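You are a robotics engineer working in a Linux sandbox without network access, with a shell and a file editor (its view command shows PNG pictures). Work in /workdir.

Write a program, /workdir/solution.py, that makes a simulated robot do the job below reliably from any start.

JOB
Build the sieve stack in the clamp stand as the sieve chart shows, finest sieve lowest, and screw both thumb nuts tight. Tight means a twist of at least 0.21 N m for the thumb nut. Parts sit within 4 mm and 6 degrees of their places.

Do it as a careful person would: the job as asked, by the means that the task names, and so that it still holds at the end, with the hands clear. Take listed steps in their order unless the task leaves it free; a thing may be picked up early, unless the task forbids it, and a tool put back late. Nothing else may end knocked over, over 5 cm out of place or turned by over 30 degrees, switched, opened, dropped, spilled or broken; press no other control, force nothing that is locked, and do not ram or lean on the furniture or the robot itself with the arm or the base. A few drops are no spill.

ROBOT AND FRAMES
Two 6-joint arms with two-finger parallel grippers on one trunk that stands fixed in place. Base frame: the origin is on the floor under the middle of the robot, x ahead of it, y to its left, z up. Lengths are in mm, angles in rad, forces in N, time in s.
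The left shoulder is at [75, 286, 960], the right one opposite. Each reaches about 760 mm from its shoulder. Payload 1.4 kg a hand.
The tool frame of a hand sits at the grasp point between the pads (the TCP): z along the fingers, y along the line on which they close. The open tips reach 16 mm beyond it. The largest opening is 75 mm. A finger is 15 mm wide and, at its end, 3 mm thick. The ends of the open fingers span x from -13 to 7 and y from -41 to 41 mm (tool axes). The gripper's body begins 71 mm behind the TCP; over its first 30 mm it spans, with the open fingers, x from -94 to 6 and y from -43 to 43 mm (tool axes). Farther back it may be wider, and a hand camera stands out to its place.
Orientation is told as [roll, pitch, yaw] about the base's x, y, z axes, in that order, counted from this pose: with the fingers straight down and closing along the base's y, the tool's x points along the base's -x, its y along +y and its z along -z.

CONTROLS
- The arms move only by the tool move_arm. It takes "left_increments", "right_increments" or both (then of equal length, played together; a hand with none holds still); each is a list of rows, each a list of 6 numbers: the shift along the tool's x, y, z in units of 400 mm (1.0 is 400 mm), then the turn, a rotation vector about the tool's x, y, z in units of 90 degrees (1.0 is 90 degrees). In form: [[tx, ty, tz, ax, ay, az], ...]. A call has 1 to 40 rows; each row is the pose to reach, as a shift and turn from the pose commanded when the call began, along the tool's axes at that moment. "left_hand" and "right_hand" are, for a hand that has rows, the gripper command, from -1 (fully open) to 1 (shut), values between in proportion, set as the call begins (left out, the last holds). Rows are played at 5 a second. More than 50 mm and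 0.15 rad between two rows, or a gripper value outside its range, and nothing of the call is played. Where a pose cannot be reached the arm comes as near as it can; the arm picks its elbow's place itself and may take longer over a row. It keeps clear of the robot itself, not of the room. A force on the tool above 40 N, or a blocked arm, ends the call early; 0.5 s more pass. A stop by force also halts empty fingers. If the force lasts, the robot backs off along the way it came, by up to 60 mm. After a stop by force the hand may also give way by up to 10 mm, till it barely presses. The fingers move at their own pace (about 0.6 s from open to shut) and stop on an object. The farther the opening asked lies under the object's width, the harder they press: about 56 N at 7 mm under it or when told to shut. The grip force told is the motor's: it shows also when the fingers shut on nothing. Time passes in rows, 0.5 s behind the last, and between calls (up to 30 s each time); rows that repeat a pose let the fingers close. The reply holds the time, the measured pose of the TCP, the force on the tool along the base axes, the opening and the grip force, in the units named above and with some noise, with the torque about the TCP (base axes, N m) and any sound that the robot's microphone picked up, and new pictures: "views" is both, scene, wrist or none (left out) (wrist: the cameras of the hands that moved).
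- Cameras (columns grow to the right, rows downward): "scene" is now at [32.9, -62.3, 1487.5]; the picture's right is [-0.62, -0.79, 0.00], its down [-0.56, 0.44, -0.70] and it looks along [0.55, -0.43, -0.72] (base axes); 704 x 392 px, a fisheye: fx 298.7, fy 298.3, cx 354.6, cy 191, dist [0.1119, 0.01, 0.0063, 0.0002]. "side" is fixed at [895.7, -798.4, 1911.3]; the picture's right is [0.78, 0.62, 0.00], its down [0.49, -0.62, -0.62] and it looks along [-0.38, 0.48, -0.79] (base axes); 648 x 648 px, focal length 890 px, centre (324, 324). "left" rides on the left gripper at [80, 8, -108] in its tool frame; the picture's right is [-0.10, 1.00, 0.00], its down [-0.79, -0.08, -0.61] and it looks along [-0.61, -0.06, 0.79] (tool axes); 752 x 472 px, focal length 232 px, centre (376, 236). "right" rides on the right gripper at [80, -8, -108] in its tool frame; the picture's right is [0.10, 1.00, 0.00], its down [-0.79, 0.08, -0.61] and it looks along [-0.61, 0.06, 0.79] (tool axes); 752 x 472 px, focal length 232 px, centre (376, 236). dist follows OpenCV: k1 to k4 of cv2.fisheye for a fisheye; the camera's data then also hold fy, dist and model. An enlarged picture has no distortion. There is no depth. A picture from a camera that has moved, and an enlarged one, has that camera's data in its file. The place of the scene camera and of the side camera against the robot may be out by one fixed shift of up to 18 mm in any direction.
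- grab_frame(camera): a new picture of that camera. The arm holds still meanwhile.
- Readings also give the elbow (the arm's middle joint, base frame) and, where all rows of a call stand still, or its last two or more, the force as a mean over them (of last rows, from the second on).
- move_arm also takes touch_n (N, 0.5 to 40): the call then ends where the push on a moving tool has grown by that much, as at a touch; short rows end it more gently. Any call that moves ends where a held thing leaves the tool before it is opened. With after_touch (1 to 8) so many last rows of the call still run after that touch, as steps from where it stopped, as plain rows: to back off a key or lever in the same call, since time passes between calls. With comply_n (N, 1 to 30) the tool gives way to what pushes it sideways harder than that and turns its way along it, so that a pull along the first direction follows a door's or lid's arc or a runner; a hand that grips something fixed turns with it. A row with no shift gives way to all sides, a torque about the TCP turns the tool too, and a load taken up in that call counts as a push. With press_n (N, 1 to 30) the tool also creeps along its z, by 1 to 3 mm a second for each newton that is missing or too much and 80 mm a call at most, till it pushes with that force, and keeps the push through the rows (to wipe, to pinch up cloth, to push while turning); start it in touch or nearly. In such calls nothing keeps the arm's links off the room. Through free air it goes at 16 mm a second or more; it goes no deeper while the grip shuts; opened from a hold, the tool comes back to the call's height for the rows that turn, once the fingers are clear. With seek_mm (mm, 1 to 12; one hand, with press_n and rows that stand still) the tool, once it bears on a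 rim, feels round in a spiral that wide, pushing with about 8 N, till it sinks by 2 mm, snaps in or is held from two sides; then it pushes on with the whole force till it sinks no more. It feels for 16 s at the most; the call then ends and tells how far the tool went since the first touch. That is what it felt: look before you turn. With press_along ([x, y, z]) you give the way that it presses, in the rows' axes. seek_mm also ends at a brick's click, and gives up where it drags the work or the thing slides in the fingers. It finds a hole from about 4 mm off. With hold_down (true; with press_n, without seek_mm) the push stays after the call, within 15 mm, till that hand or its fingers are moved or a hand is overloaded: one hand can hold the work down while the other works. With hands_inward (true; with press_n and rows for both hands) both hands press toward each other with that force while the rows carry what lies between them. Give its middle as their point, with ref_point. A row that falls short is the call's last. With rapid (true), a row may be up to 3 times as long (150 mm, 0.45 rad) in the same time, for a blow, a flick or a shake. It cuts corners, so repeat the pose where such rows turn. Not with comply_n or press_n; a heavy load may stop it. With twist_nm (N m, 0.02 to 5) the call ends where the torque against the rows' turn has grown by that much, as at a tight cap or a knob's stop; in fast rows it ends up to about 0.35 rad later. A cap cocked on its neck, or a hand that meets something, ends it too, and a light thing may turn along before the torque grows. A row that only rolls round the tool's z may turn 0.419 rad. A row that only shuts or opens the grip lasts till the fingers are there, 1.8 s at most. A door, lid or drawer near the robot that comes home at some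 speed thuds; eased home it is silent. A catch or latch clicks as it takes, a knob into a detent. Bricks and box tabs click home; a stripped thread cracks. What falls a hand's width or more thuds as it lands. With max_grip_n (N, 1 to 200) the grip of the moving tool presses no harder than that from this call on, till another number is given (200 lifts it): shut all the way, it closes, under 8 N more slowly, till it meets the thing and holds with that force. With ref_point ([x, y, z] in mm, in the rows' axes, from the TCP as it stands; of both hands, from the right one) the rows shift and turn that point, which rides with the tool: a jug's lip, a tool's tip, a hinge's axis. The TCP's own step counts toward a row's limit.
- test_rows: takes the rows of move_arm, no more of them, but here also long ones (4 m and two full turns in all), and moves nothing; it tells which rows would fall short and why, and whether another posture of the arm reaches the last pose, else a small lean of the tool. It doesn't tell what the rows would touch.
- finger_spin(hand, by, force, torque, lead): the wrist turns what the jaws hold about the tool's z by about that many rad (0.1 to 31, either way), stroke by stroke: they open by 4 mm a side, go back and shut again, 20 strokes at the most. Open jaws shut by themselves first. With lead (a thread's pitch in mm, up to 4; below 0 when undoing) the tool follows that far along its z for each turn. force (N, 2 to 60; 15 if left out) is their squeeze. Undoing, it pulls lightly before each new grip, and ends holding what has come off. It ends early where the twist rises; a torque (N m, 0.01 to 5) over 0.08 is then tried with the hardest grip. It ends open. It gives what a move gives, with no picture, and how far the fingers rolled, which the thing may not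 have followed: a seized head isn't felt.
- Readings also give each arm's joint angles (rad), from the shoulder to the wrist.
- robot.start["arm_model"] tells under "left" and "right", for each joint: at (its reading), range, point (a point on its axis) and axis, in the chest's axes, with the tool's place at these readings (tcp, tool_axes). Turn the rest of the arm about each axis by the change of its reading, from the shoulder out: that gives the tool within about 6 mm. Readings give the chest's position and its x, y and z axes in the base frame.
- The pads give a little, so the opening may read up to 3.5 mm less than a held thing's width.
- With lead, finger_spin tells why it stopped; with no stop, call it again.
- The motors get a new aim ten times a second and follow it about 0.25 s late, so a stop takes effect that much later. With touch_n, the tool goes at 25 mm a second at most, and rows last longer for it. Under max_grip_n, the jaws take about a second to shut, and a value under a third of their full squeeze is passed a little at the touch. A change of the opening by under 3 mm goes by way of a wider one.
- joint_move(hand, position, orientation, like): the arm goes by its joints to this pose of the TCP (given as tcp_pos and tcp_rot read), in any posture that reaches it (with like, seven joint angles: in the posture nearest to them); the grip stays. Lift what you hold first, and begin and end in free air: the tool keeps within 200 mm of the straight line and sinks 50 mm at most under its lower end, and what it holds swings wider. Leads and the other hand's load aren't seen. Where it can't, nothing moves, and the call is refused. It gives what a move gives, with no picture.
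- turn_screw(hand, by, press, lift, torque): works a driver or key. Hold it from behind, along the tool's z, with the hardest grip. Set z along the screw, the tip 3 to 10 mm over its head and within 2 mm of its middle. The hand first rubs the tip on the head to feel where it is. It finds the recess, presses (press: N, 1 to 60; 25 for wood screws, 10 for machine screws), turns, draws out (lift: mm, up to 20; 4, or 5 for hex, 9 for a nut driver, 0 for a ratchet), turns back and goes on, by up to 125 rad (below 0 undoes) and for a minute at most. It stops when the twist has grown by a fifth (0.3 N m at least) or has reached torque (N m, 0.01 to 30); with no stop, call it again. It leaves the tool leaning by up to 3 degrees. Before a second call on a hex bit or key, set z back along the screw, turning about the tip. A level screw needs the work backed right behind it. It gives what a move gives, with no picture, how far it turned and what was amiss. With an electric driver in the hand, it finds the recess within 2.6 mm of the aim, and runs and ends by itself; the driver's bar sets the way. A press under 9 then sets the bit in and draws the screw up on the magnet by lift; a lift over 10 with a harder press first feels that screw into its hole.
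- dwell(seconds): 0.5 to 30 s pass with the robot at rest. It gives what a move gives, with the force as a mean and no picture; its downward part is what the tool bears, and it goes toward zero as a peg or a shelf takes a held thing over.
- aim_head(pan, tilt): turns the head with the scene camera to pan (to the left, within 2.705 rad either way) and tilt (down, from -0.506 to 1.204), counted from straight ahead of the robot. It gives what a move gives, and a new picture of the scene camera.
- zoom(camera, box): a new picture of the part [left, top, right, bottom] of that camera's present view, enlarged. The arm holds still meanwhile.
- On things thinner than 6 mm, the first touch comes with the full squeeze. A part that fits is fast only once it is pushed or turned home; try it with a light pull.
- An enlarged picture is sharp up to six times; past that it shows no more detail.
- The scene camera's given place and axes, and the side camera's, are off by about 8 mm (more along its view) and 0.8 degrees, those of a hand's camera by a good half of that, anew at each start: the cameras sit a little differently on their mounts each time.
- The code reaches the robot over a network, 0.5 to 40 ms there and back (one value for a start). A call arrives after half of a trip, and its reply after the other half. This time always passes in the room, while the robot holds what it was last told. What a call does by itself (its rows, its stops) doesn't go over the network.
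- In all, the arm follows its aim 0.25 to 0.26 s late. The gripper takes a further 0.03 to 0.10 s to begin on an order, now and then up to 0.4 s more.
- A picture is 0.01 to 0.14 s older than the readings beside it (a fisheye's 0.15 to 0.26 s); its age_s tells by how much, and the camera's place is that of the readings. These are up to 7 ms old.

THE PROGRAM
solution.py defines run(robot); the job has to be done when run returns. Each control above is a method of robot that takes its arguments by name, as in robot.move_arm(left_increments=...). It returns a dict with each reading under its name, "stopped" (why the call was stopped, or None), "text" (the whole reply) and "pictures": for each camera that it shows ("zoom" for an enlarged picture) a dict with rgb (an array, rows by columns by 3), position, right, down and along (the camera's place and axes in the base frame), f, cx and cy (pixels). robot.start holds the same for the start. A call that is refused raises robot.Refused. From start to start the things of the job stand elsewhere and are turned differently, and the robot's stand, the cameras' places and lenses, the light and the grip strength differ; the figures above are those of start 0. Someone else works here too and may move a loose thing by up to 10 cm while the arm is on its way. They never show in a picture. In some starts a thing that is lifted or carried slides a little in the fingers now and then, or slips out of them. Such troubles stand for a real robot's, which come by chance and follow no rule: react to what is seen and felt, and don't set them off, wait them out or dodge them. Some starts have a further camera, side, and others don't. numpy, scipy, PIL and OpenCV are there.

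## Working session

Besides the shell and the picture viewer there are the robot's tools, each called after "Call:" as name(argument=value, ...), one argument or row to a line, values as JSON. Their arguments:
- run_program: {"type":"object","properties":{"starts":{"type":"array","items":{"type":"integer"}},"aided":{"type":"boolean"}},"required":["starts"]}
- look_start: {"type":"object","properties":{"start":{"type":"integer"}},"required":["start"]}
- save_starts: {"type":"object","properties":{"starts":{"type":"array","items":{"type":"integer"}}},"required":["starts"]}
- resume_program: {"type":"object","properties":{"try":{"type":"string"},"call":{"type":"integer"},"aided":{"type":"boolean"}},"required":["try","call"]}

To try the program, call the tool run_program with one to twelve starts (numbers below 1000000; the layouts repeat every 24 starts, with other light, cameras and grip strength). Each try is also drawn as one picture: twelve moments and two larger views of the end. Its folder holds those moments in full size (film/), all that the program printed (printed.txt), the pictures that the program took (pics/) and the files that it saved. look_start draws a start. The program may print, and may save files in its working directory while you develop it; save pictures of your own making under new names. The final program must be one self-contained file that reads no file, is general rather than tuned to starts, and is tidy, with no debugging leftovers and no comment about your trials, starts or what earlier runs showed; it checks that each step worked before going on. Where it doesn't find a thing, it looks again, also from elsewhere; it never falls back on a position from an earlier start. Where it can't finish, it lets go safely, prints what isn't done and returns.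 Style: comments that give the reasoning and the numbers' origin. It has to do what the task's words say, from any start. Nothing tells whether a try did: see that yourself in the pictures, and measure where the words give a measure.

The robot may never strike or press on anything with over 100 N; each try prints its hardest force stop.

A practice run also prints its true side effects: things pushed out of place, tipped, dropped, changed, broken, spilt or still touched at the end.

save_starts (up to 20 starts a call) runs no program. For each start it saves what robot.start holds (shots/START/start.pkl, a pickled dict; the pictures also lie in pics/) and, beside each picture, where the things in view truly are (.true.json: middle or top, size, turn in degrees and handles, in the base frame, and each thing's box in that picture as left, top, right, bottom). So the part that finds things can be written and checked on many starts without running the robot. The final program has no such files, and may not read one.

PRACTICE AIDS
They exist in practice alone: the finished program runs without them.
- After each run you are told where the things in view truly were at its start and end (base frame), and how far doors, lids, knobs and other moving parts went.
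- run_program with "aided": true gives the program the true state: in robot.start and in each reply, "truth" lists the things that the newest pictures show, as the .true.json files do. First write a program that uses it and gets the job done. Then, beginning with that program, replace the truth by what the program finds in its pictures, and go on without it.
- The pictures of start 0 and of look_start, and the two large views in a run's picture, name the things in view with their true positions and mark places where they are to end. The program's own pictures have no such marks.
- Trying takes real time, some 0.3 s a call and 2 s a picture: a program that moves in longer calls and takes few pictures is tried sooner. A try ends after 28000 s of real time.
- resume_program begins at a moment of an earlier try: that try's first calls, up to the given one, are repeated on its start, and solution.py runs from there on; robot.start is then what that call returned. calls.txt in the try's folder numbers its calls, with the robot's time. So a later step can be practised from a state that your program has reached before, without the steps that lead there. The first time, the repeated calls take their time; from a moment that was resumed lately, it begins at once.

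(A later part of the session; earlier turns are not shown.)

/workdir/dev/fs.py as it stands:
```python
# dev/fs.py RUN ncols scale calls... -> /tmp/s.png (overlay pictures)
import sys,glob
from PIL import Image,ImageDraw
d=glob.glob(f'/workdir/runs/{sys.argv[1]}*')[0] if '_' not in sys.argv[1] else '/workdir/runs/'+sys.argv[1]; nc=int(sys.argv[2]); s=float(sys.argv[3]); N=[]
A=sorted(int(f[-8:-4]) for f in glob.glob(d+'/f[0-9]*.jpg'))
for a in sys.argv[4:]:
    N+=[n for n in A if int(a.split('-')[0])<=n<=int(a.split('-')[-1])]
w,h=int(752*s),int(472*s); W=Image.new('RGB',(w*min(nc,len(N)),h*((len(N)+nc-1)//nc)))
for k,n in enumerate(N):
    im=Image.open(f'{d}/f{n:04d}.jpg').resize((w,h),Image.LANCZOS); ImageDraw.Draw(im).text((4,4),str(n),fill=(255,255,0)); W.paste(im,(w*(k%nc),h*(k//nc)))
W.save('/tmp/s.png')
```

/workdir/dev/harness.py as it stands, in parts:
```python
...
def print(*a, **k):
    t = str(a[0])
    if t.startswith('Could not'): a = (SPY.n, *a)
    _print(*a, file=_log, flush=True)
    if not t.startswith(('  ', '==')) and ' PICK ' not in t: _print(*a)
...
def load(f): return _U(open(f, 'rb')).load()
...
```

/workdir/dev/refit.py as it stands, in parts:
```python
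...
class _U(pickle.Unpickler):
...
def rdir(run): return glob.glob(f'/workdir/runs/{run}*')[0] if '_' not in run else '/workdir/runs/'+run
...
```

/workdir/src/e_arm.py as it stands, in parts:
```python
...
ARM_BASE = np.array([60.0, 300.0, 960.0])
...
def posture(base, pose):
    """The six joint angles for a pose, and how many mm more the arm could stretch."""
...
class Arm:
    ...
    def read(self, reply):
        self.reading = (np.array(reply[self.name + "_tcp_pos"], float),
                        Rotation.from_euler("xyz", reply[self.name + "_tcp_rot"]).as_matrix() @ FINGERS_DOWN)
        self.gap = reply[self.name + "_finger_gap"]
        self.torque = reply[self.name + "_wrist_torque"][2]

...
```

```bash
cd /workdir; cat runs/030_start51/log.txt | cut -c1-150 | sed 's/  */ /g' | grep -v "ASM r7\|SIEVE r3\|SIEVE r[5-7]" | head -85
```

```text
 12 FINGERTIPS r20 s0.95 d [ 3.9 -2.3 -2. ] a [ 0.1 0.1 -0.1] 0.6s
 14 STAND r45 s0.74 d [ 12.6 0.2 -25.8] a [-0.2 2.2 -0.9] 5.6s
 15 STAND r12 s0.70 d [0.5 0.6 0.7] a [-0. 0.4 -1. ] 1.9s
 16 FINGERTIPS r20 s0.94 d [ 7.5 0.8 -6.3] a [0.1 0. 0.1] 0.6s
 19 STAND r45 s0.72 d [ 8.9 -4.4 -14.2] a [ 0.8 0.7 -0.9] 5.6s
 20 STAND r12 s0.68 d [-0.1 -0. 0.2] a [ 0. 0. -0.3] 1.6s
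 20 survey 13 of 13 bench 785.5 [455.9 66.3 785.6]
== checkpoint 20 t 35 wall 53
20 t=35 PICK pan [479.1 196.9 785.6] left tilt 38 yaw -14/-6 ease 15
 23 SIEVE r25 s0.64 d [ -2. -17. 0.6] a [-1.6 -0.4 -0. ] 0.7s
 held gap 34.2 hold [16.9 0.7 20.6] offset [ 12.3 -2. -18. ] skew [-2.8 -2. -0.2]
 34 STAND r20 s0.63 d [-2.2 -4.7 -0.6] a [-0.7 -0.6 1.5] 1.3s
 37 STAND r7 s0.57 d [ 0.4 -2.3 0.9] a [ 0. 0.4 -0.4] 0.6s
 37 miss [ 3.9 -0.4 19.3] lean 1.9 gap 35.3 
 39 STAND r7 s0.52 d [-0.3 -0.2 0.2] a [-0.1 0.4 -0.6] 0.6s
 39 miss [ 1.3 0. 10.5] lean 1.3 gap 35.3 
 41 STAND r7 s0.58 d [-0.4 0.2 0.2] a [0. 0.3 0.8] 0.7s
 41 miss [ 0.9 -1. 10.7] lean 1.0 gap 35.1 
 44 lowered [-0.4 0.1 0.6] cmd [ 1. -1.6 -1. ]
 45 STAND r7 s0.52 d [-0.1 0.1 -0.4] a [ 0.1 -0.6 0.4] 0.6s
 45 miss [-0.2 0.3 0.9] lean 0.5 gap 35.1 
 49 STAND r12 s0.70 d [-0.9 0. 0.6] a [-0. -0.3 -0.4] 1.0s
== checkpoint 49 t 85 wall 96
49 t=85 PICK 0.125 mm sieve [371.7 209.7 785.5] left tilt 38 yaw -16/-6 ease 15
 51 SIEVE r25 s0.62 d [ 0.8 -5.9 0.7] a [-1. 0.3 0. ] 0.7s
 held gap 35.2 hold [17.9 0.1 20.1] offset [ 12.1 -4.6 -18.3] skew [-2.2 -2.1 0.9]
 64 ASM r20 s0.66 d [ 1.1 0.5 -0.8] a [-0.1 0. -0.1] 1.6s
 67 miss [ 5.5 -0.8 19.5] lean 1.7 gap 35.6 
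 72 miss [1. 0.5 9.4] lean 0.3 gap 35.6 
 74 miss [1.5 0.3 9.7] lean 0.3 gap 35.6 
 79 miss [ 0.9 -0.1 8.6] lean 0.2 gap 35.6 
 82 lowered [-1.4 0.7 0.1] cmd [ 3.2 -2.9 1.1]
 83 miss [-1.5 0.8 1.3] lean 0.5 gap 35.7 
 88 ASM r12 s0.75 d [-0.4 2.2 0.5] a [0.2 0.3 0.2] 0.7s
== checkpoint 88 t 133 wall 147
88 t=133 PICK 0.25 mm sieve [ 483.1 -169.4 785.5] right tilt 38 yaw 17/10 ease 14
 91 SIEVE r25 s0.54 d [-3.9 -2.4 -0.6] a [ 0.3 -0.4 -0. ] 0.6s
 held gap 35.8 hold [17.9 -0.2 20.7] offset [ 4.6 -5.6 -12.9] skew [-0.1 -0.4 -1.7]
 104 ASM r20 s0.64 d [ 2. -3.7 0.5] a [ 0.5 -0. 0.1] 1.1s
 107 miss [ 1.7 4.5 18.9] lean 1.2 gap 35.6 
 109 miss [-0.8 -0.7 11.9] lean 0.7 gap 35.6 
 113 lowered [0.5 0.8 0.4] cmd [ 0.8 0.2 -4.2]
 114 miss [0.5 0.4 0.8] lean 0.5 gap 35.8 
 119 ASM r12 s0.64 d [-0.6 4.6 0.5] a [-0.1 1.6 1. ] 0.7s
== checkpoint 119 t 180 wall 190
119 t=180 PICK 0.5 mm sieve [460.9 286.4 785.5] left tilt 38 yaw -2/-6 ease 15
 122 SIEVE r25 s0.61 d [ 3.3 -9.4 0.5] a [-0.7 -0.6 0. ] 0.6s
 held gap 33.7 hold [16.1 0.4 21.2] offset [ 13.2 -9.2 -18.3] skew [-1.8 -2. 0.7]
 133 ASM r20 s0.63 d [1.5 2.3 0.5] a [0. 0.6 0.7] 1.1s
 137 miss [ 3. -1.9 20.6] lean 1.5 gap 35.8 
 141 miss [ 1. 0.3 10.8] lean 0.3 gap 35.8 
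 145 lowered [ 0.6 -0.7 0.5] cmd [ 1.3 -0.9 -2.6]
 146 miss [ 1.9 -0.2 -0.1] lean 1.1 gap 35.9 
 151 ASM r12 s0.68 d [-1. 1.1 2.8] a [-0. -0.1 0.7] 0.8s
== checkpoint 151 t 227 wall 237
151 t=227 PICK 1 mm sieve [324.7 116.8 785.5] left tilt 38 yaw -35/-6 ease 15
 153 SIEVE r25 s0.61 d [ 0.9 -1.7 -2.2] a [-1.8 -0.4 0. ] 0.8s
 held gap 34.9 hold [17.6 -0. 20.7] offset [ 11.3 -1.6 -17.5] skew [-1.9 -1.9 1.7]
 164 ASM r20 s0.65 d [ 2.1 0.8 -1.6] a [ 0.2 0.4 -0.6] 1.2s
 167 miss [ 1.3 -1.7 19.8] lean 0.8 gap 35.3 
 170 miss [ 1.7 -0.1 9.8] lean 0.7 gap 35.4 
 174 miss [0.3 0.7 8.6] lean 0.6 gap 35.7 
 178 lowered [ 0. -0. -0.] cmd [ 1.2 -2.1 -0.6]
 179 miss [ 1.4 0.5 -0.1] lean 0.5 gap 35.8 
 183 ASM r12 s0.66 d [ 1.3 2.3 -0.8] a [ 0.2 0.8 -0.2] 1.1s
== checkpoint 183 t 268 wall 283
183 t=268 PICK 2 mm sieve [461.2 -71.7 785.5] left tilt 38 yaw -43/-10 ease 15
 185 SIEVE r25 s0.58 d [-5. -4.3 0. ] a [-2. -0.7 0. ] 0.7s
 held gap 35.1 hold [18.1 0.1 20. ] offset [ 7.8 -1.4 -16.5] skew [-2.5 -1.7 1.2]
201 Could not fit the 2 mm sieve: the left arm has no free way.
 211 lowered [ 2.9 -3. 19. ] cmd [ -5.7 3.1 -12.9]
 227 ASM r45 s0.68 d [ 6.2 5.3 -3.9] a [2.2 0.6 1.5] 2.0s
 228 ASM r12 s0.66 d [-0.2 0.6 -0.2] a [0. 0.3 0.2] 0.9s
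 231 ASM r45 s0.59 d [-0.1 -1.4 -1. ] a [-0.4 -0.2 -0.2] 1.8s
 232 ASM r12 s0.58 d [ 0.1 -0.1 0.3] a [-0. 0. 0.3] 0.9s
 232 survey 8 of 8 bench 785.5 [448.8 63.2 785.6]
232 t=340 PICK 2 mm sieve [465.2 -78.7 785.5] left tilt 38 yaw -43/-15 ease 15
233 Could not fit the 2 mm sieve: the left arm has no free way.
 246 ASM r45 s0.67 d [ 0.5 0.1 -0.1] a [ 0. -0.2 -0.3] 1.9s
 247 ASM r12 s0.65 d [-0. 0.2 0.1] a [-0. 0.1 0.1] 0.8s
 250 ASM r45 s0.59 d [-0.4 0.2 -0.4] a [-0. -0.1 -0.4] 2.1s
 251 ASM r12 s0.59 d [-0.5 -0.1 0.4] a [ 0.1 -0.3 0.9] 0.8s
 251 survey 8 of 8 bench 785.5 [448.8 63.2 785.6]
251 t=374 PICK 2 mm sieve [465.2 -78.7 785.5] left tilt 38 yaw -43/-15 ease 15
252 Could not fit the 2 mm sieve: the left arm has no free way.
```

```bash
cd /workdir; cat > dev/mv.py <<'E'
# dev/mv.py RUN a b : moves in joint space
exec(open('/workdir/dev/refit.py').read().split("if __name__")[0])
np.set_printoptions(precision=1,legacy='1.25')
M=_U(open(rdir(sys.argv[1])+'/moves.pkl','rb')).load(); P={}
for n,a,aim,rd,gap,F,T,k in M:
    b=ARM_BASE*(1,1 if a=='left' else -1,1); qa,sa=posture(b,aim); qr,sr=posture(b,rd)
    if int(sys.argv[2])<=n<=int(sys.argv[3]): print(n,a[0],k,'dA',aim[0]-P[a][0][0],'dR',rd[0]-P[a][1][0],'dqA',np.int32(1e3*(qa-P[a][2])),'dqR',np.int32(1e3*(qr-P[a][3])),'lead',np.int32(1e3*(qa-qr)),round(sa))
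    P[a]=aim,rd,qa,qr
E
python dev/mv.py 030_start60 151 200 | sed 's/  */ /g;s/\[ /[/g'; python dev/fs.py 030_start60 3 0.55 140 299 306
```

```text
151 r 13 dA [-80.2 228.4 29.1] dR [-74.3 229.8 37.1] dqA [474 99 -387 477 -268 349] dqR [471 87 -378 437 -253 333] lead [3 5 -10 16 -16 15] 56
153 r 2 dA [3.9 -3.5 -6.7] dR [1.4 -3.7 -6.7] dqA [-9 11 7 -19 4 -8] dqR [-5 14 -6 6 -3 0] lead [0 1 3 -9 -9 6] 57
154 r 7 dA [66.8 0.8 -2.7] dR [69.7 0.3 -2.5] dqA [-67 362 -664 284 43 -55] dqR [-67 371 -676 279 25 -41] lead [-1 -6 14 -5 8 -7] 5
156 r 2 dA [1.7 0.8 -1. ] dR [-1. -0.8 -4.5] dqA [0 16 -27 8 1 -1] dqR [0 8 -3 6 0 0] lead [-1 1 -8 -3 11 -9] 4
157 r 2 dA [2.3 1.4 1.6] dR [4.4 2.7 7.1] dqA [0 21 -45 16 2 -2] dqR [-1 20 -59 16 6 -7] lead [0 1 5 -3 7 -4] 3
158 r 2 dA [-0.8 -0.5 -3.3] dR [-3.9 -1.9 -11.5] dqA [0 -20 54 -33 0 0] dqR [0 4 22 0 0 0] lead [-1 -23 37 -37 7 -5] 4
159 r 2 dA [2.2 0.9 5.4] dR [2.5 -0.3 5.1] dqA [0 2 -19 3 0 0] dqR [-3 -22 32 -28 4 0] lead [1 0 -14 -4 3 -4] 4
160 r 2 dA [0.2 1. 1.1] dR [4.5 3.9 10.3] dqA [1 6 -17 8 -1 0] dqR [1 14 -56 12 1 0] lead [1 -7 24 -8 0 -3] 3
162 r 2 dA [-4.4 -2.5 -10.4] dR [-8.8 -4.4 -18.6] dqA [0 -19 67 -26 5 -10] dqR [1 -24 99 -27 1 -5] lead [0 -2 -6 -8 5 -8] 6
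163 r 2 dA [3.1 1.4 5. ] dR [8.6 3.8 11.9] dqA [-1 52 -121 65 2 -3] dqR [-1 50 -129 44 0 -1] lead [0 0 0 13 7 -9] 2
164 r 2 dA [-3.8 -1.7 -4.6] dR [-8.3 -4.3 -11.4] dqA [0 -44 100 -47 3 -3] dqR [0 -36 97 -22 3 -7] lead [0 -7 3 -11 6 -5] 5
165 r 2 dA [2.8 1.8 4.5] dR [10.6 7.8 15.8] dqA [0 46 -107 55 0 0] dqR [1 60 -156 40 0 0] lead [-1 -22 52 3 6 -6] 2
166 r 2 dA [-6.3 -4.9 -8.9] dR [-15. -11.1 -19.5] dqA [-1 -60 144 -60 1 -1] dqR [-2 -78 196 -43 0 -1] lead [0 -4 1 -14 7 -7] 6
169 r 2 dA [2.6 1.7 2.2] dR [5.9 3.7 7.3] dqA [0 25 -55 23 -1 2] dqR [0 11 -36 -5 0 0] lead [0 9 -17 14 6 -4] 4
170 r 2 dA [0.9 0.4 0.7] dR [2.1 1. 1.9] dqA [0 8 -17 7 0 1] dqR [0 30 -67 33 1 -1] lead [0 -13 31 -11 4 -1] 4
171 r 2 dA [-0.6 -0.3 -0.7] dR [-4. -1.5 -5.8] dqA [0 -16 35 -20 -1 1] dqR [1 -33 83 -37 -2 1] lead [-1 3 -15 5 5 -1] 5
172 r 2 dA [2.3 0.8 3.6] dR [4.8 2.4 8.4] dqA [0 22 -56 27 0 1] dqR [0 29 -82 33 0 0] lead [-1 -3 10 0 4 0] 3
173 r 2 dA [-1.2 -0.9 -2.5] dR [-4.2 -3.1 -9.5] dqA [0 -26 61 -34 0 1] dqR [-1 -28 85 -36 2 0] lead [0 0 -13 1 2 1] 5
175 r 2 dA [2.1 1.5 6.8] dR [-0.4 0.5 4.5] dqA [1 -21 26 -27 -6 6] dqR [1 -23 33 -19 -2 4] lead [0 1 -20 -6 -1 3] 6
176 r 2 dA [2.4 1.1 2.2] dR [1.6 1.7 1.8] dqA [0 -1 0 -12 -4 3] dqR [1 -6 13 -19 0 0] lead [0 7 -32 0 -5 6] 6
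177 r 2 dA [1.2 -0.1 1. ] dR [5.7 2.8 10.5] dqA [0 6 -14 5 -1 0] dqR [-1 1 -28 -6 1 -1] lead [0 11 -18 12 -7 8] 5
178 r 2 dA [-3.4 -2.5 -7.8] dR [-7. -4. -16.7] dqA [0 -33 91 -49 -3 2] dqR [0 -6 57 -10 -3 6] lead [-1 -15 15 -27 -8 5] 9
179 r 2 dA [2.5 0.9 6.2] dR [6.2 2.9 15. ] dqA [0 16 -53 29 -1 0] dqR [-1 -6 -26 -6 0 0] lead [0 8 -11 9 -9 4] 7
181 r 2 dA [-4. -1.9 -6.9] dR [-3.9 -0.8 -5.8] dqA [1 27 -44 50 -3 6] dqR [3 35 -62 61 -6 6] lead [-2 0 7 -1 -6 4] 5
182 r 2 dA [-0.5 -1.1 -2.3] dR [-2.4 -2.5 -9.3] dqA [-1 -6 19 -10 1 0] dqR [-1 -4 37 -15 0 0] lead [-2 -1 -10 3 -5 3] 6
183 r 2 dA [1.2 0.8 4.6] dR [3.2 1.3 11.8] dqA [0 24 -66 40 0 0] dqR [0 3 -43 20 0 0] lead [-1 20 -32 23 -4 2] 4
184 r 2 dA [-1.2 -0.2 -4.3] dR [-2.1 -1.4 -6.2] dqA [0 -11 37 -22 0 0] dqR [0 5 5 5 3 -1] lead [0 3 -1 -3 -6 3] 5
185 r 2 dA [0.4 0.8 0.3] dR [2.3 1.3 1.5] dqA [0 10 -21 11 0 0] dqR [0 9 -20 1 0 0] lead [0 3 -1 6 -7 4] 4
187 r 2 dA [-1. 0.8 -4.6] dR [-3.2 -0.2 -8. ] dqA [2 0 15 -11 -1 2] dqR [2 0 24 -6 -2 3] lead [0 4 -9 1 -6 3] 5
188 r 2 dA [1.3 1. -1.9] dR [3.5 1.3 1.1] dqA [0 20 -32 12 0 0] dqR [-1 18 -35 5 1 0] lead [1 5 -6 8 -7 4] 4
189 r 2 dA [-1.2 0.1 -2.7] dR [-1.5 0.6 -1.9] dqA [1 -9 28 -15 0 1] dqR [2 -6 19 -9 -2 0] lead [0 2 2 1 -6 4] 5
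190 r 2 dA [-0.1 -0.3 -1.7] dR [0.2 -1.4 -0.5] dqA [0 0 7 -4 0 0] dqR [-2 -15 33 -20 0 0] lead [1 17 -23 17 -5 5] 5
191 r 2 dA [-0.3 0.6 -1.7] dR [0.5 1.7 -0.1] dqA [1 6 -8 3 0 1] dqR [2 20 -40 21 -2 1] lead [0 3 9 0 -3 5] 5
192 r 2 dA [-0.6 -0.6 -1.7] dR [-0.4 -0.1 -0.2] dqA [0 -6 19 -10 1 0] dqR [0 -16 36 -23 -1 -1] lead [0 13 -7 12 -1 6] 5
193 r 2 dA [-0.4 -0.5 -1.7] dR [0.3 -0.2 -0.5] dqA [0 0 5 -2 1 0] dqR [0 6 -11 6 1 0] lead [0 7 8 3 0 6] 5
194 r 2 dA [-0.6 -0.3 -1.7] dR [-0.1 -1.1 -0.2] dqA [0 -2 10 -5 0 0] dqR [-1 -16 35 -21 -1 1] lead [0 21 -16 20 1 6] 6
196 r 3 dA [0. 0. 0.] dR [1.4 0.8 -2.1] dqA [0 0 0 0 0 0] dqR [0 7 -3 -7 -1 0] lead [0 14 -13 28 2 6] 6
197 r 4 dA [0. 0. 31.5] dR [-4.4 -2.7 24. ] dqA [0 87 -300 213 0 0] dqR [0 42 -189 165 0 0] lead [0 60 -124 75 2 6] -2
198 r 2 dA [0.3 -1. 1.7] dR [0.3 -0.2 1.4] dqA [0 -65 131 -80 0 -7] dqR [0 -5 6 -4 1 -1] lead [0 0 0 0 0 0] 1
199 r 2 dA [-0.1 -0.4 0.1] dR [-0.1 -0.4 0.1] dqA [0 -1 2 0 -1 0] dqR [0 -1 2 0 -1 0] lead [0 0 0 0 0 0] 1
200 r 2 dA [1.5 1. 3.6] dR [1.5 1. 3.6] dqA [0 20 -51 22 0 0] dqR [0 20 -51 22 0 0] lead [0 0 0 0 0 0] 0
```

View /tmp/s.png

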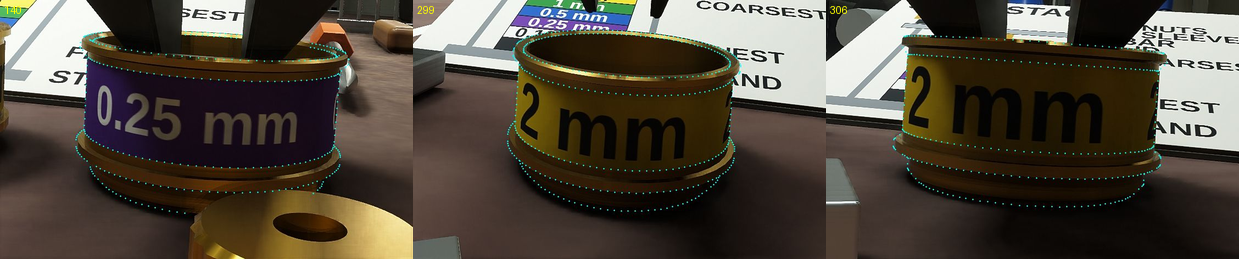

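```bash
cd /workdir && wc -l src/*.py && cat src/a_base.py src/b_shapes.py
```

```text
   87 src/a_base.py
  195 src/b_shapes.py
  167 src/c_vision.py
  146 src/d_survey.py
  276 src/e_arm.py
   75 src/f_plan.py
  387 src/g_job.py
  180 src/h_nuts.py
   52 src/i_run.py
 1565 total
"""Build the sieve stack in the clamp stand and tighten both thumb nuts.

The head camera finds the parts. Every grip and every fit is then guided by the
camera of the working hand, since the arm's readings are further off (some mm,
2 to 6 degrees) than the fits allow (1.5 to 2.5 mm). Lengths are in mm, angles
in rad, and a pose is a pair (position, axes as the columns of a matrix).
"""
import functools
import itertools
from collections import Counter

import cv2
import numpy as np
from scipy.optimize import linear_sum_assignment
from scipy.spatial import ConvexHull
from scipy.spatial.transform import Rotation

DEG = np.pi / 180
X, Y, Z = np.eye(3)
LEVEL = np.eye(3)
FINGERS_DOWN = np.diag([-1.0, 1.0, -1.0])


class Trouble(Exception):
    """A step did not work; the text says what was seen or felt."""


def turn(vector):
    return Rotation.from_rotvec(vector).as_matrix()


def turn_vector(axes):
    return Rotation.from_matrix(axes).as_rotvec()


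def turn_onto(a, b):
    """The smallest rotation that takes the unit vector a onto b."""
    axis = np.cross(a, b)
    return turn(unit(axis) * np.arctan2(norm(axis), a @ b))


def norm(v):
    return np.linalg.norm(v, axis=-1)


def unit(v):
    return v / (norm(v)[..., None] + 1e-12)


def at_most(v, length):
    return min(norm(v), length) * unit(v)


def flat(v):
    return v * (1, 1, 0)


def bearing(v):
    return np.arctan2(v[1], v[0])


def ahead(yaw):
    return np.array([np.cos(yaw), np.sin(yaw), 0.0])


def wrap(angle, period=2 * np.pi):
    return (angle + period / 2) % period - period / 2


def lean(axes):
    return np.arccos(np.clip(axes[2, 2], -1, 1))


def compose(a, b):
    """Pose b, given in the frame of pose a, in the frame that a is given in."""
    return a[0] + a[1] @ b[0], a[1] @ b[1]


def inverse(pose):
    return -pose[1].T @ pose[0], pose[1].T


def hand_axes(yaw, tilt):
    """Tool axes with the fingers leaning by tilt from straight down toward yaw."""
    return turn(Z * yaw) @ turn(-Y * tilt) @ FINGERS_DOWN


# ---------------------------------------------------------------------------
# Shapes: each body tells which edges it shows to an eye, and what it hides.
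# ---------------------------------------------------------------------------

class Turned:
    """A body of revolution. The profile (r, z) runs up the outside and back
    down the inside; creases numbers the corners that show even face on."""

    def __init__(self, profile, creases):
        self.start = np.array(profile, float)
        self.end = np.roll(self.start, -1, 0)
        self.normal = unit((self.end - self.start)[:, ::-1] * (1, -1))
        self.creases = creases

    def edges(self, eye, step):
        reach, facing = norm(eye[:2]) + 1e-9, bearing(eye)
        for i, (r, z) in enumerate(self.start):
            before, after = self.normal[i - 1], self.normal[i]
            if r > 0:
                angle = np.arange(0, 2 * np.pi, step / r)
                view = np.c_[reach * np.cos(angle - facing) - r, np.full(len(angle), eye[2] - z)]
                fronts = (view @ before > 0).astype(int) + (view @ after > 0)
                convex = before[0] * after[1] > before[1] * after[0]
                angle = angle[(fronts == 1) & convex | (fronts == 2) & (i in self.creases)]
                out = np.c_[np.cos(angle), np.sin(angle), 0 * angle]
                yield r * out + z * Z, np.cross(Z, out)
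            # A wall's outline runs where the view grazes it.
            length = norm(self.end[i] - self.start[i])
            if after[0] > 0.5 and length > 2:
                cosine = (r - after[1] / after[0] * (eye[2] - z)) / reach
                for side in (-1, 1) if abs(cosine) < 1 else ():
                    out = ahead(facing + side * np.arccos(cosine))
                    along = after[0] * Z - after[1] * out
                    yield line_points(r * out + z * Z, along, length, step)

    def hides(self, points, eye):
        ray = unit(eye - points)[:, None]
        p = points[:, None]
        (r0, z0), (r1, z1) = self.start.T, self.end.T
        level = z0 == z1
        slope = (r1 - r0) / np.where(level, 1, z1 - z0)
        # Hits within 1.5 mm are the edge's own surface.
        near, far = 1.5, norm(eye - points)[:, None]
        with np.errstate(all="ignore"):
            t = (z0 - p[..., 2]) / ray[..., 2]
            r = norm(p[..., :2] + t[..., None] * ray[..., :2])
            hit = level & (t > near) & (t < far) & ((r - r0) * (r - r1) < 0)
            radius, growth = r0 + slope * (p[..., 2] - z0), slope * ray[..., 2]
            a = (ray[..., :2] ** 2).sum(-1) - growth ** 2
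            b = (ray[..., :2] * p[..., :2]).sum(-1) - radius * growth
            root = np.sqrt(b * b - a * ((p[..., :2] ** 2).sum(-1) - radius ** 2))
            for t in ((root - b) / a, (-root - b) / a):
                z = p[..., 2] + t * ray[..., 2]
                hit |= ~level & (t > near) & (t < far) & ((z - z0) * (z - z1) < 0)
        return hit.any(1)


class Hull:
    """A convex body that only hides things."""

    def __init__(self, corners):
        self.planes = ConvexHull(corners).equations

    def edges(self, eye, step):
        return ()

    def hides(self, points, eye):
        depth = points @ self.planes[:, :3].T + self.planes[:, 3]
        rate = unit(eye - points) @ self.planes[:, :3].T + 1e-12
        t = -depth / rate
        enter = np.where(rate < 0, t, 1.5).max(1)
        return np.where(rate > 0, t, 1e9).min(1) > enter + 0.1


class Block(Hull):
    """A box with upright bores, given as (x, radius)."""

    def __init__(self, size, bores=()):
        self.half = np.array(size) / 2
        self.middle = self.half * Z
        self.bores = bores
        super().__init__([self.middle + self.half * s for s in itertools.product((-1, 1), repeat=3)])

    def edges(self, eye, step):
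        eye = eye - self.middle
        for k, s, t in itertools.product(range(3), (-1, 1), (-1, 1)):
            i, j = (k + 1) % 3, (k + 2) % 3
            if s * eye[i] > self.half[i] or t * eye[j] > self.half[j]:
                corner = self.middle + self.half * (s * LEVEL[i] + t * LEVEL[j] - LEVEL[k])
                yield line_points(corner, LEVEL[k], 2 * self.half[k], step)
        for x, r in self.bores if abs(eye[2]) > self.half[2] else ():
            angle = np.arange(0, 2 * np.pi, step / r / 2)
            out = np.c_[np.cos(angle), np.sin(angle), 0 * angle]
            yield self.middle + x * X + np.sign(eye[2]) * self.half * Z + r * out, np.cross(Z, out)


class Wire:
    """A fixed outline, for a body that is always seen from the same side."""

    def __init__(self, corners):
        self.corners = np.array(corners, float)

    def edges(self, eye, step):
        return [line_points(a, unit(b - a), norm(b - a), step) for a, b in itertools.pairwise(self.corners)]

    def hides(self, points, eye):
        return np.zeros(len(points), bool)


class Shifted:
    """A body set at another place."""

    def __init__(self, body, at):
        self.body, self.at = body, at

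    def edges(self, eye, step):
        return [(points + self.at, tangents) for points, tangents in self.body.edges(eye - self.at, step)]

    def hides(self, points, eye):
        return self.body.hides(points - self.at, eye - self.at)


def line_points(start, along, length, step):
    n = max(1, round(length / step))
    return start + np.outer((np.arange(n) + 0.5) * length / n, along), np.tile(along, (n, 1))


class Shape:
    """Bodies that move as one. step is the spacing of the edge samples, and posts
    are upright cylinders (x, y, radius, height) that cover it, to keep clear of."""

    def __init__(self, bodies, step, posts=()):
        self.bodies, self.step, self.posts = bodies, step, posts

    def joined(self, other, at):
        """This shape with another one set on it."""
        return Shape(self.bodies + [Shifted(body, at) for body in other.bodies], self.step,
                     self.posts + [(x + at[0], y + at[1], r, top + at[2]) for x, y, r, top in other.posts])

    def hides(self, pose, points, eye):
        points, eye = (points - pose[0]) @ pose[1], (eye - pose[0]) @ pose[1]
        return np.any([body.hides(points, eye) for body in self.bodies], 0)

    def edges(self, pose, eye, others=()):
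        """Points and tangents, in the shape's frame, of the edges that the eye
        sees past the shape itself and past others, a list of (shape, pose)."""
        found = [e for body in self.bodies for e in body.edges((eye - pose[0]) @ pose[1], self.step)]
        points, tangents = (np.concatenate(part) for part in zip(*found))
        for shape, where in [(self, pose), *others]:
            seen = ~shape.hides(where, pose[0] + points @ pose[1].T, eye)
            points, tangents = points[seen], tangents[seen]
        return points, tangents


# The parts' sizes, as measured on the parts. Each frame sits under the middle
# of its part; the bar's and the stand's x runs through both holes or rods.
ROD_X, ROD_TOP, PLATE_TOP = 58.0, 246.0, 14.0
SPIGOT = 6.0  # how deep a sieve or the lid sits in the sieve below
PITCH = 30.0 - SPIGOT
LID_SEAT = PLATE_TOP + 7 * PITCH
BAR_SEAT = LID_SEAT + 22
SLEEVE_SEAT = BAR_SEAT + 12
NUT_SEAT = SLEEVE_SEAT + 16
THREAD_START = ROD_TOP - 7  # a nut slides on this far before its thread takes

ROD = Turned([(0, PLATE_TOP), (4, PLATE_TOP), (4, 218), (3.7, 218), (3.7, 245), (2.7, ROD_TOP), (0, ROD_TOP)], (2,))
RING = Turned([(26.8, PLATE_TOP), (30.5, PLATE_TOP), (30.5, 19), (26.8, 19)], range(4))
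RODS = Shape([Shifted(ROD, -ROD_X * X), Shifted(ROD, ROD_X * X)], 1.0)
STAND = Shape(RODS.bodies + [Shifted(Block((149.5, 75, 12)), 2 * Z), RING], 2.5,
              [(x, y, 29, 19) for x in (-52, 0, 52) for y in (-15, 15)]
              + [(x, 0, 4, ROD_TOP) for x in (-ROD_X, ROD_X)])
SIEVE = Shape([Turned([(0, 0), (23.7, 0), (25.8, 2.2), (25.8, 6), (28, 6), (29, 6.7), (29, 7.9), (27.4, 9.1),
                       (27.4, 10.4), (27.4, 26.3), (29, 28.2), (29, 29), (28.4, 30), (27.2, 30), (26.5, 29.3),
                       (26.5, 7), (0, 7)], (8, 9, 14))], 1.5, [(0, 0, 29, 30)])
LID = Shape([Turned([(0, 0), (24, 0), (25.8, 2.2), (25.8, 6), (29, 6), (29, 8), (12, 8), (12, 21.2), (11.2, 22),
                     (0, 22)], (5, 6, 7))], 1.2, [(0, 0, 29, 8), (0, 0, 12, 22)])
BAR = Shape([Block((144, 24, 12), [(-ROD_X, 5.15), (ROD_X, 5.15)])], 2.0, [(x, 0, 14, 12) for x in range(-60, 61, 15)])
SLEEVE = Shape([Turned([(5, 0), (9.5, 0), (10, 0.5), (10, 15.5), (9.5, 16), (5, 16)], (3, 5))],
               0.6, [(0, 0, 10, 16)])
NUT = Shape([Turned([(4.2, 0), (7.5, 0), (8, 0.5), (8, 5), (13, 5), (14, 6), (14, 14), (13, 15), (4.2, 15)],
                    (6, 8))], 0.7, [(0, 0, 14, 15)])

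# A finger in the tool frame: corners (x, z) of its wedge, and its thickness at each.
FINGER = [(7, 16, 2.5), (-4.5, 16, 2.5), (-55, -45, 20), (-92, -55, 24), (-92, -65, 26), (7, -65, 26)]
# The outline that the fully open fingers show to their own camera.
FINGERTIPS = Shape([Wire(np.array([(7, 44.9, -12), (7, 43, -1.6), (7, 40, 15), (7, 37.5, 16), (-4.5, 37.5, 16),
                                   (-18, 37.5, 0.9)]) * (1, side, 1)) for side in (-1, 1)], 0.5)


def gripper(gap):
    """The fingers at this opening, and the body behind them."""
    return Shape([Hull([(x, side * (gap / 2 + k * thick), z) for x, z, thick in FINGER for k in (0, 1)])
                  for side in (-1, 1)] + [Hull(list(itertools.product((-94, 6), (-43, 43), (-101, -71))))], 1.0)
```

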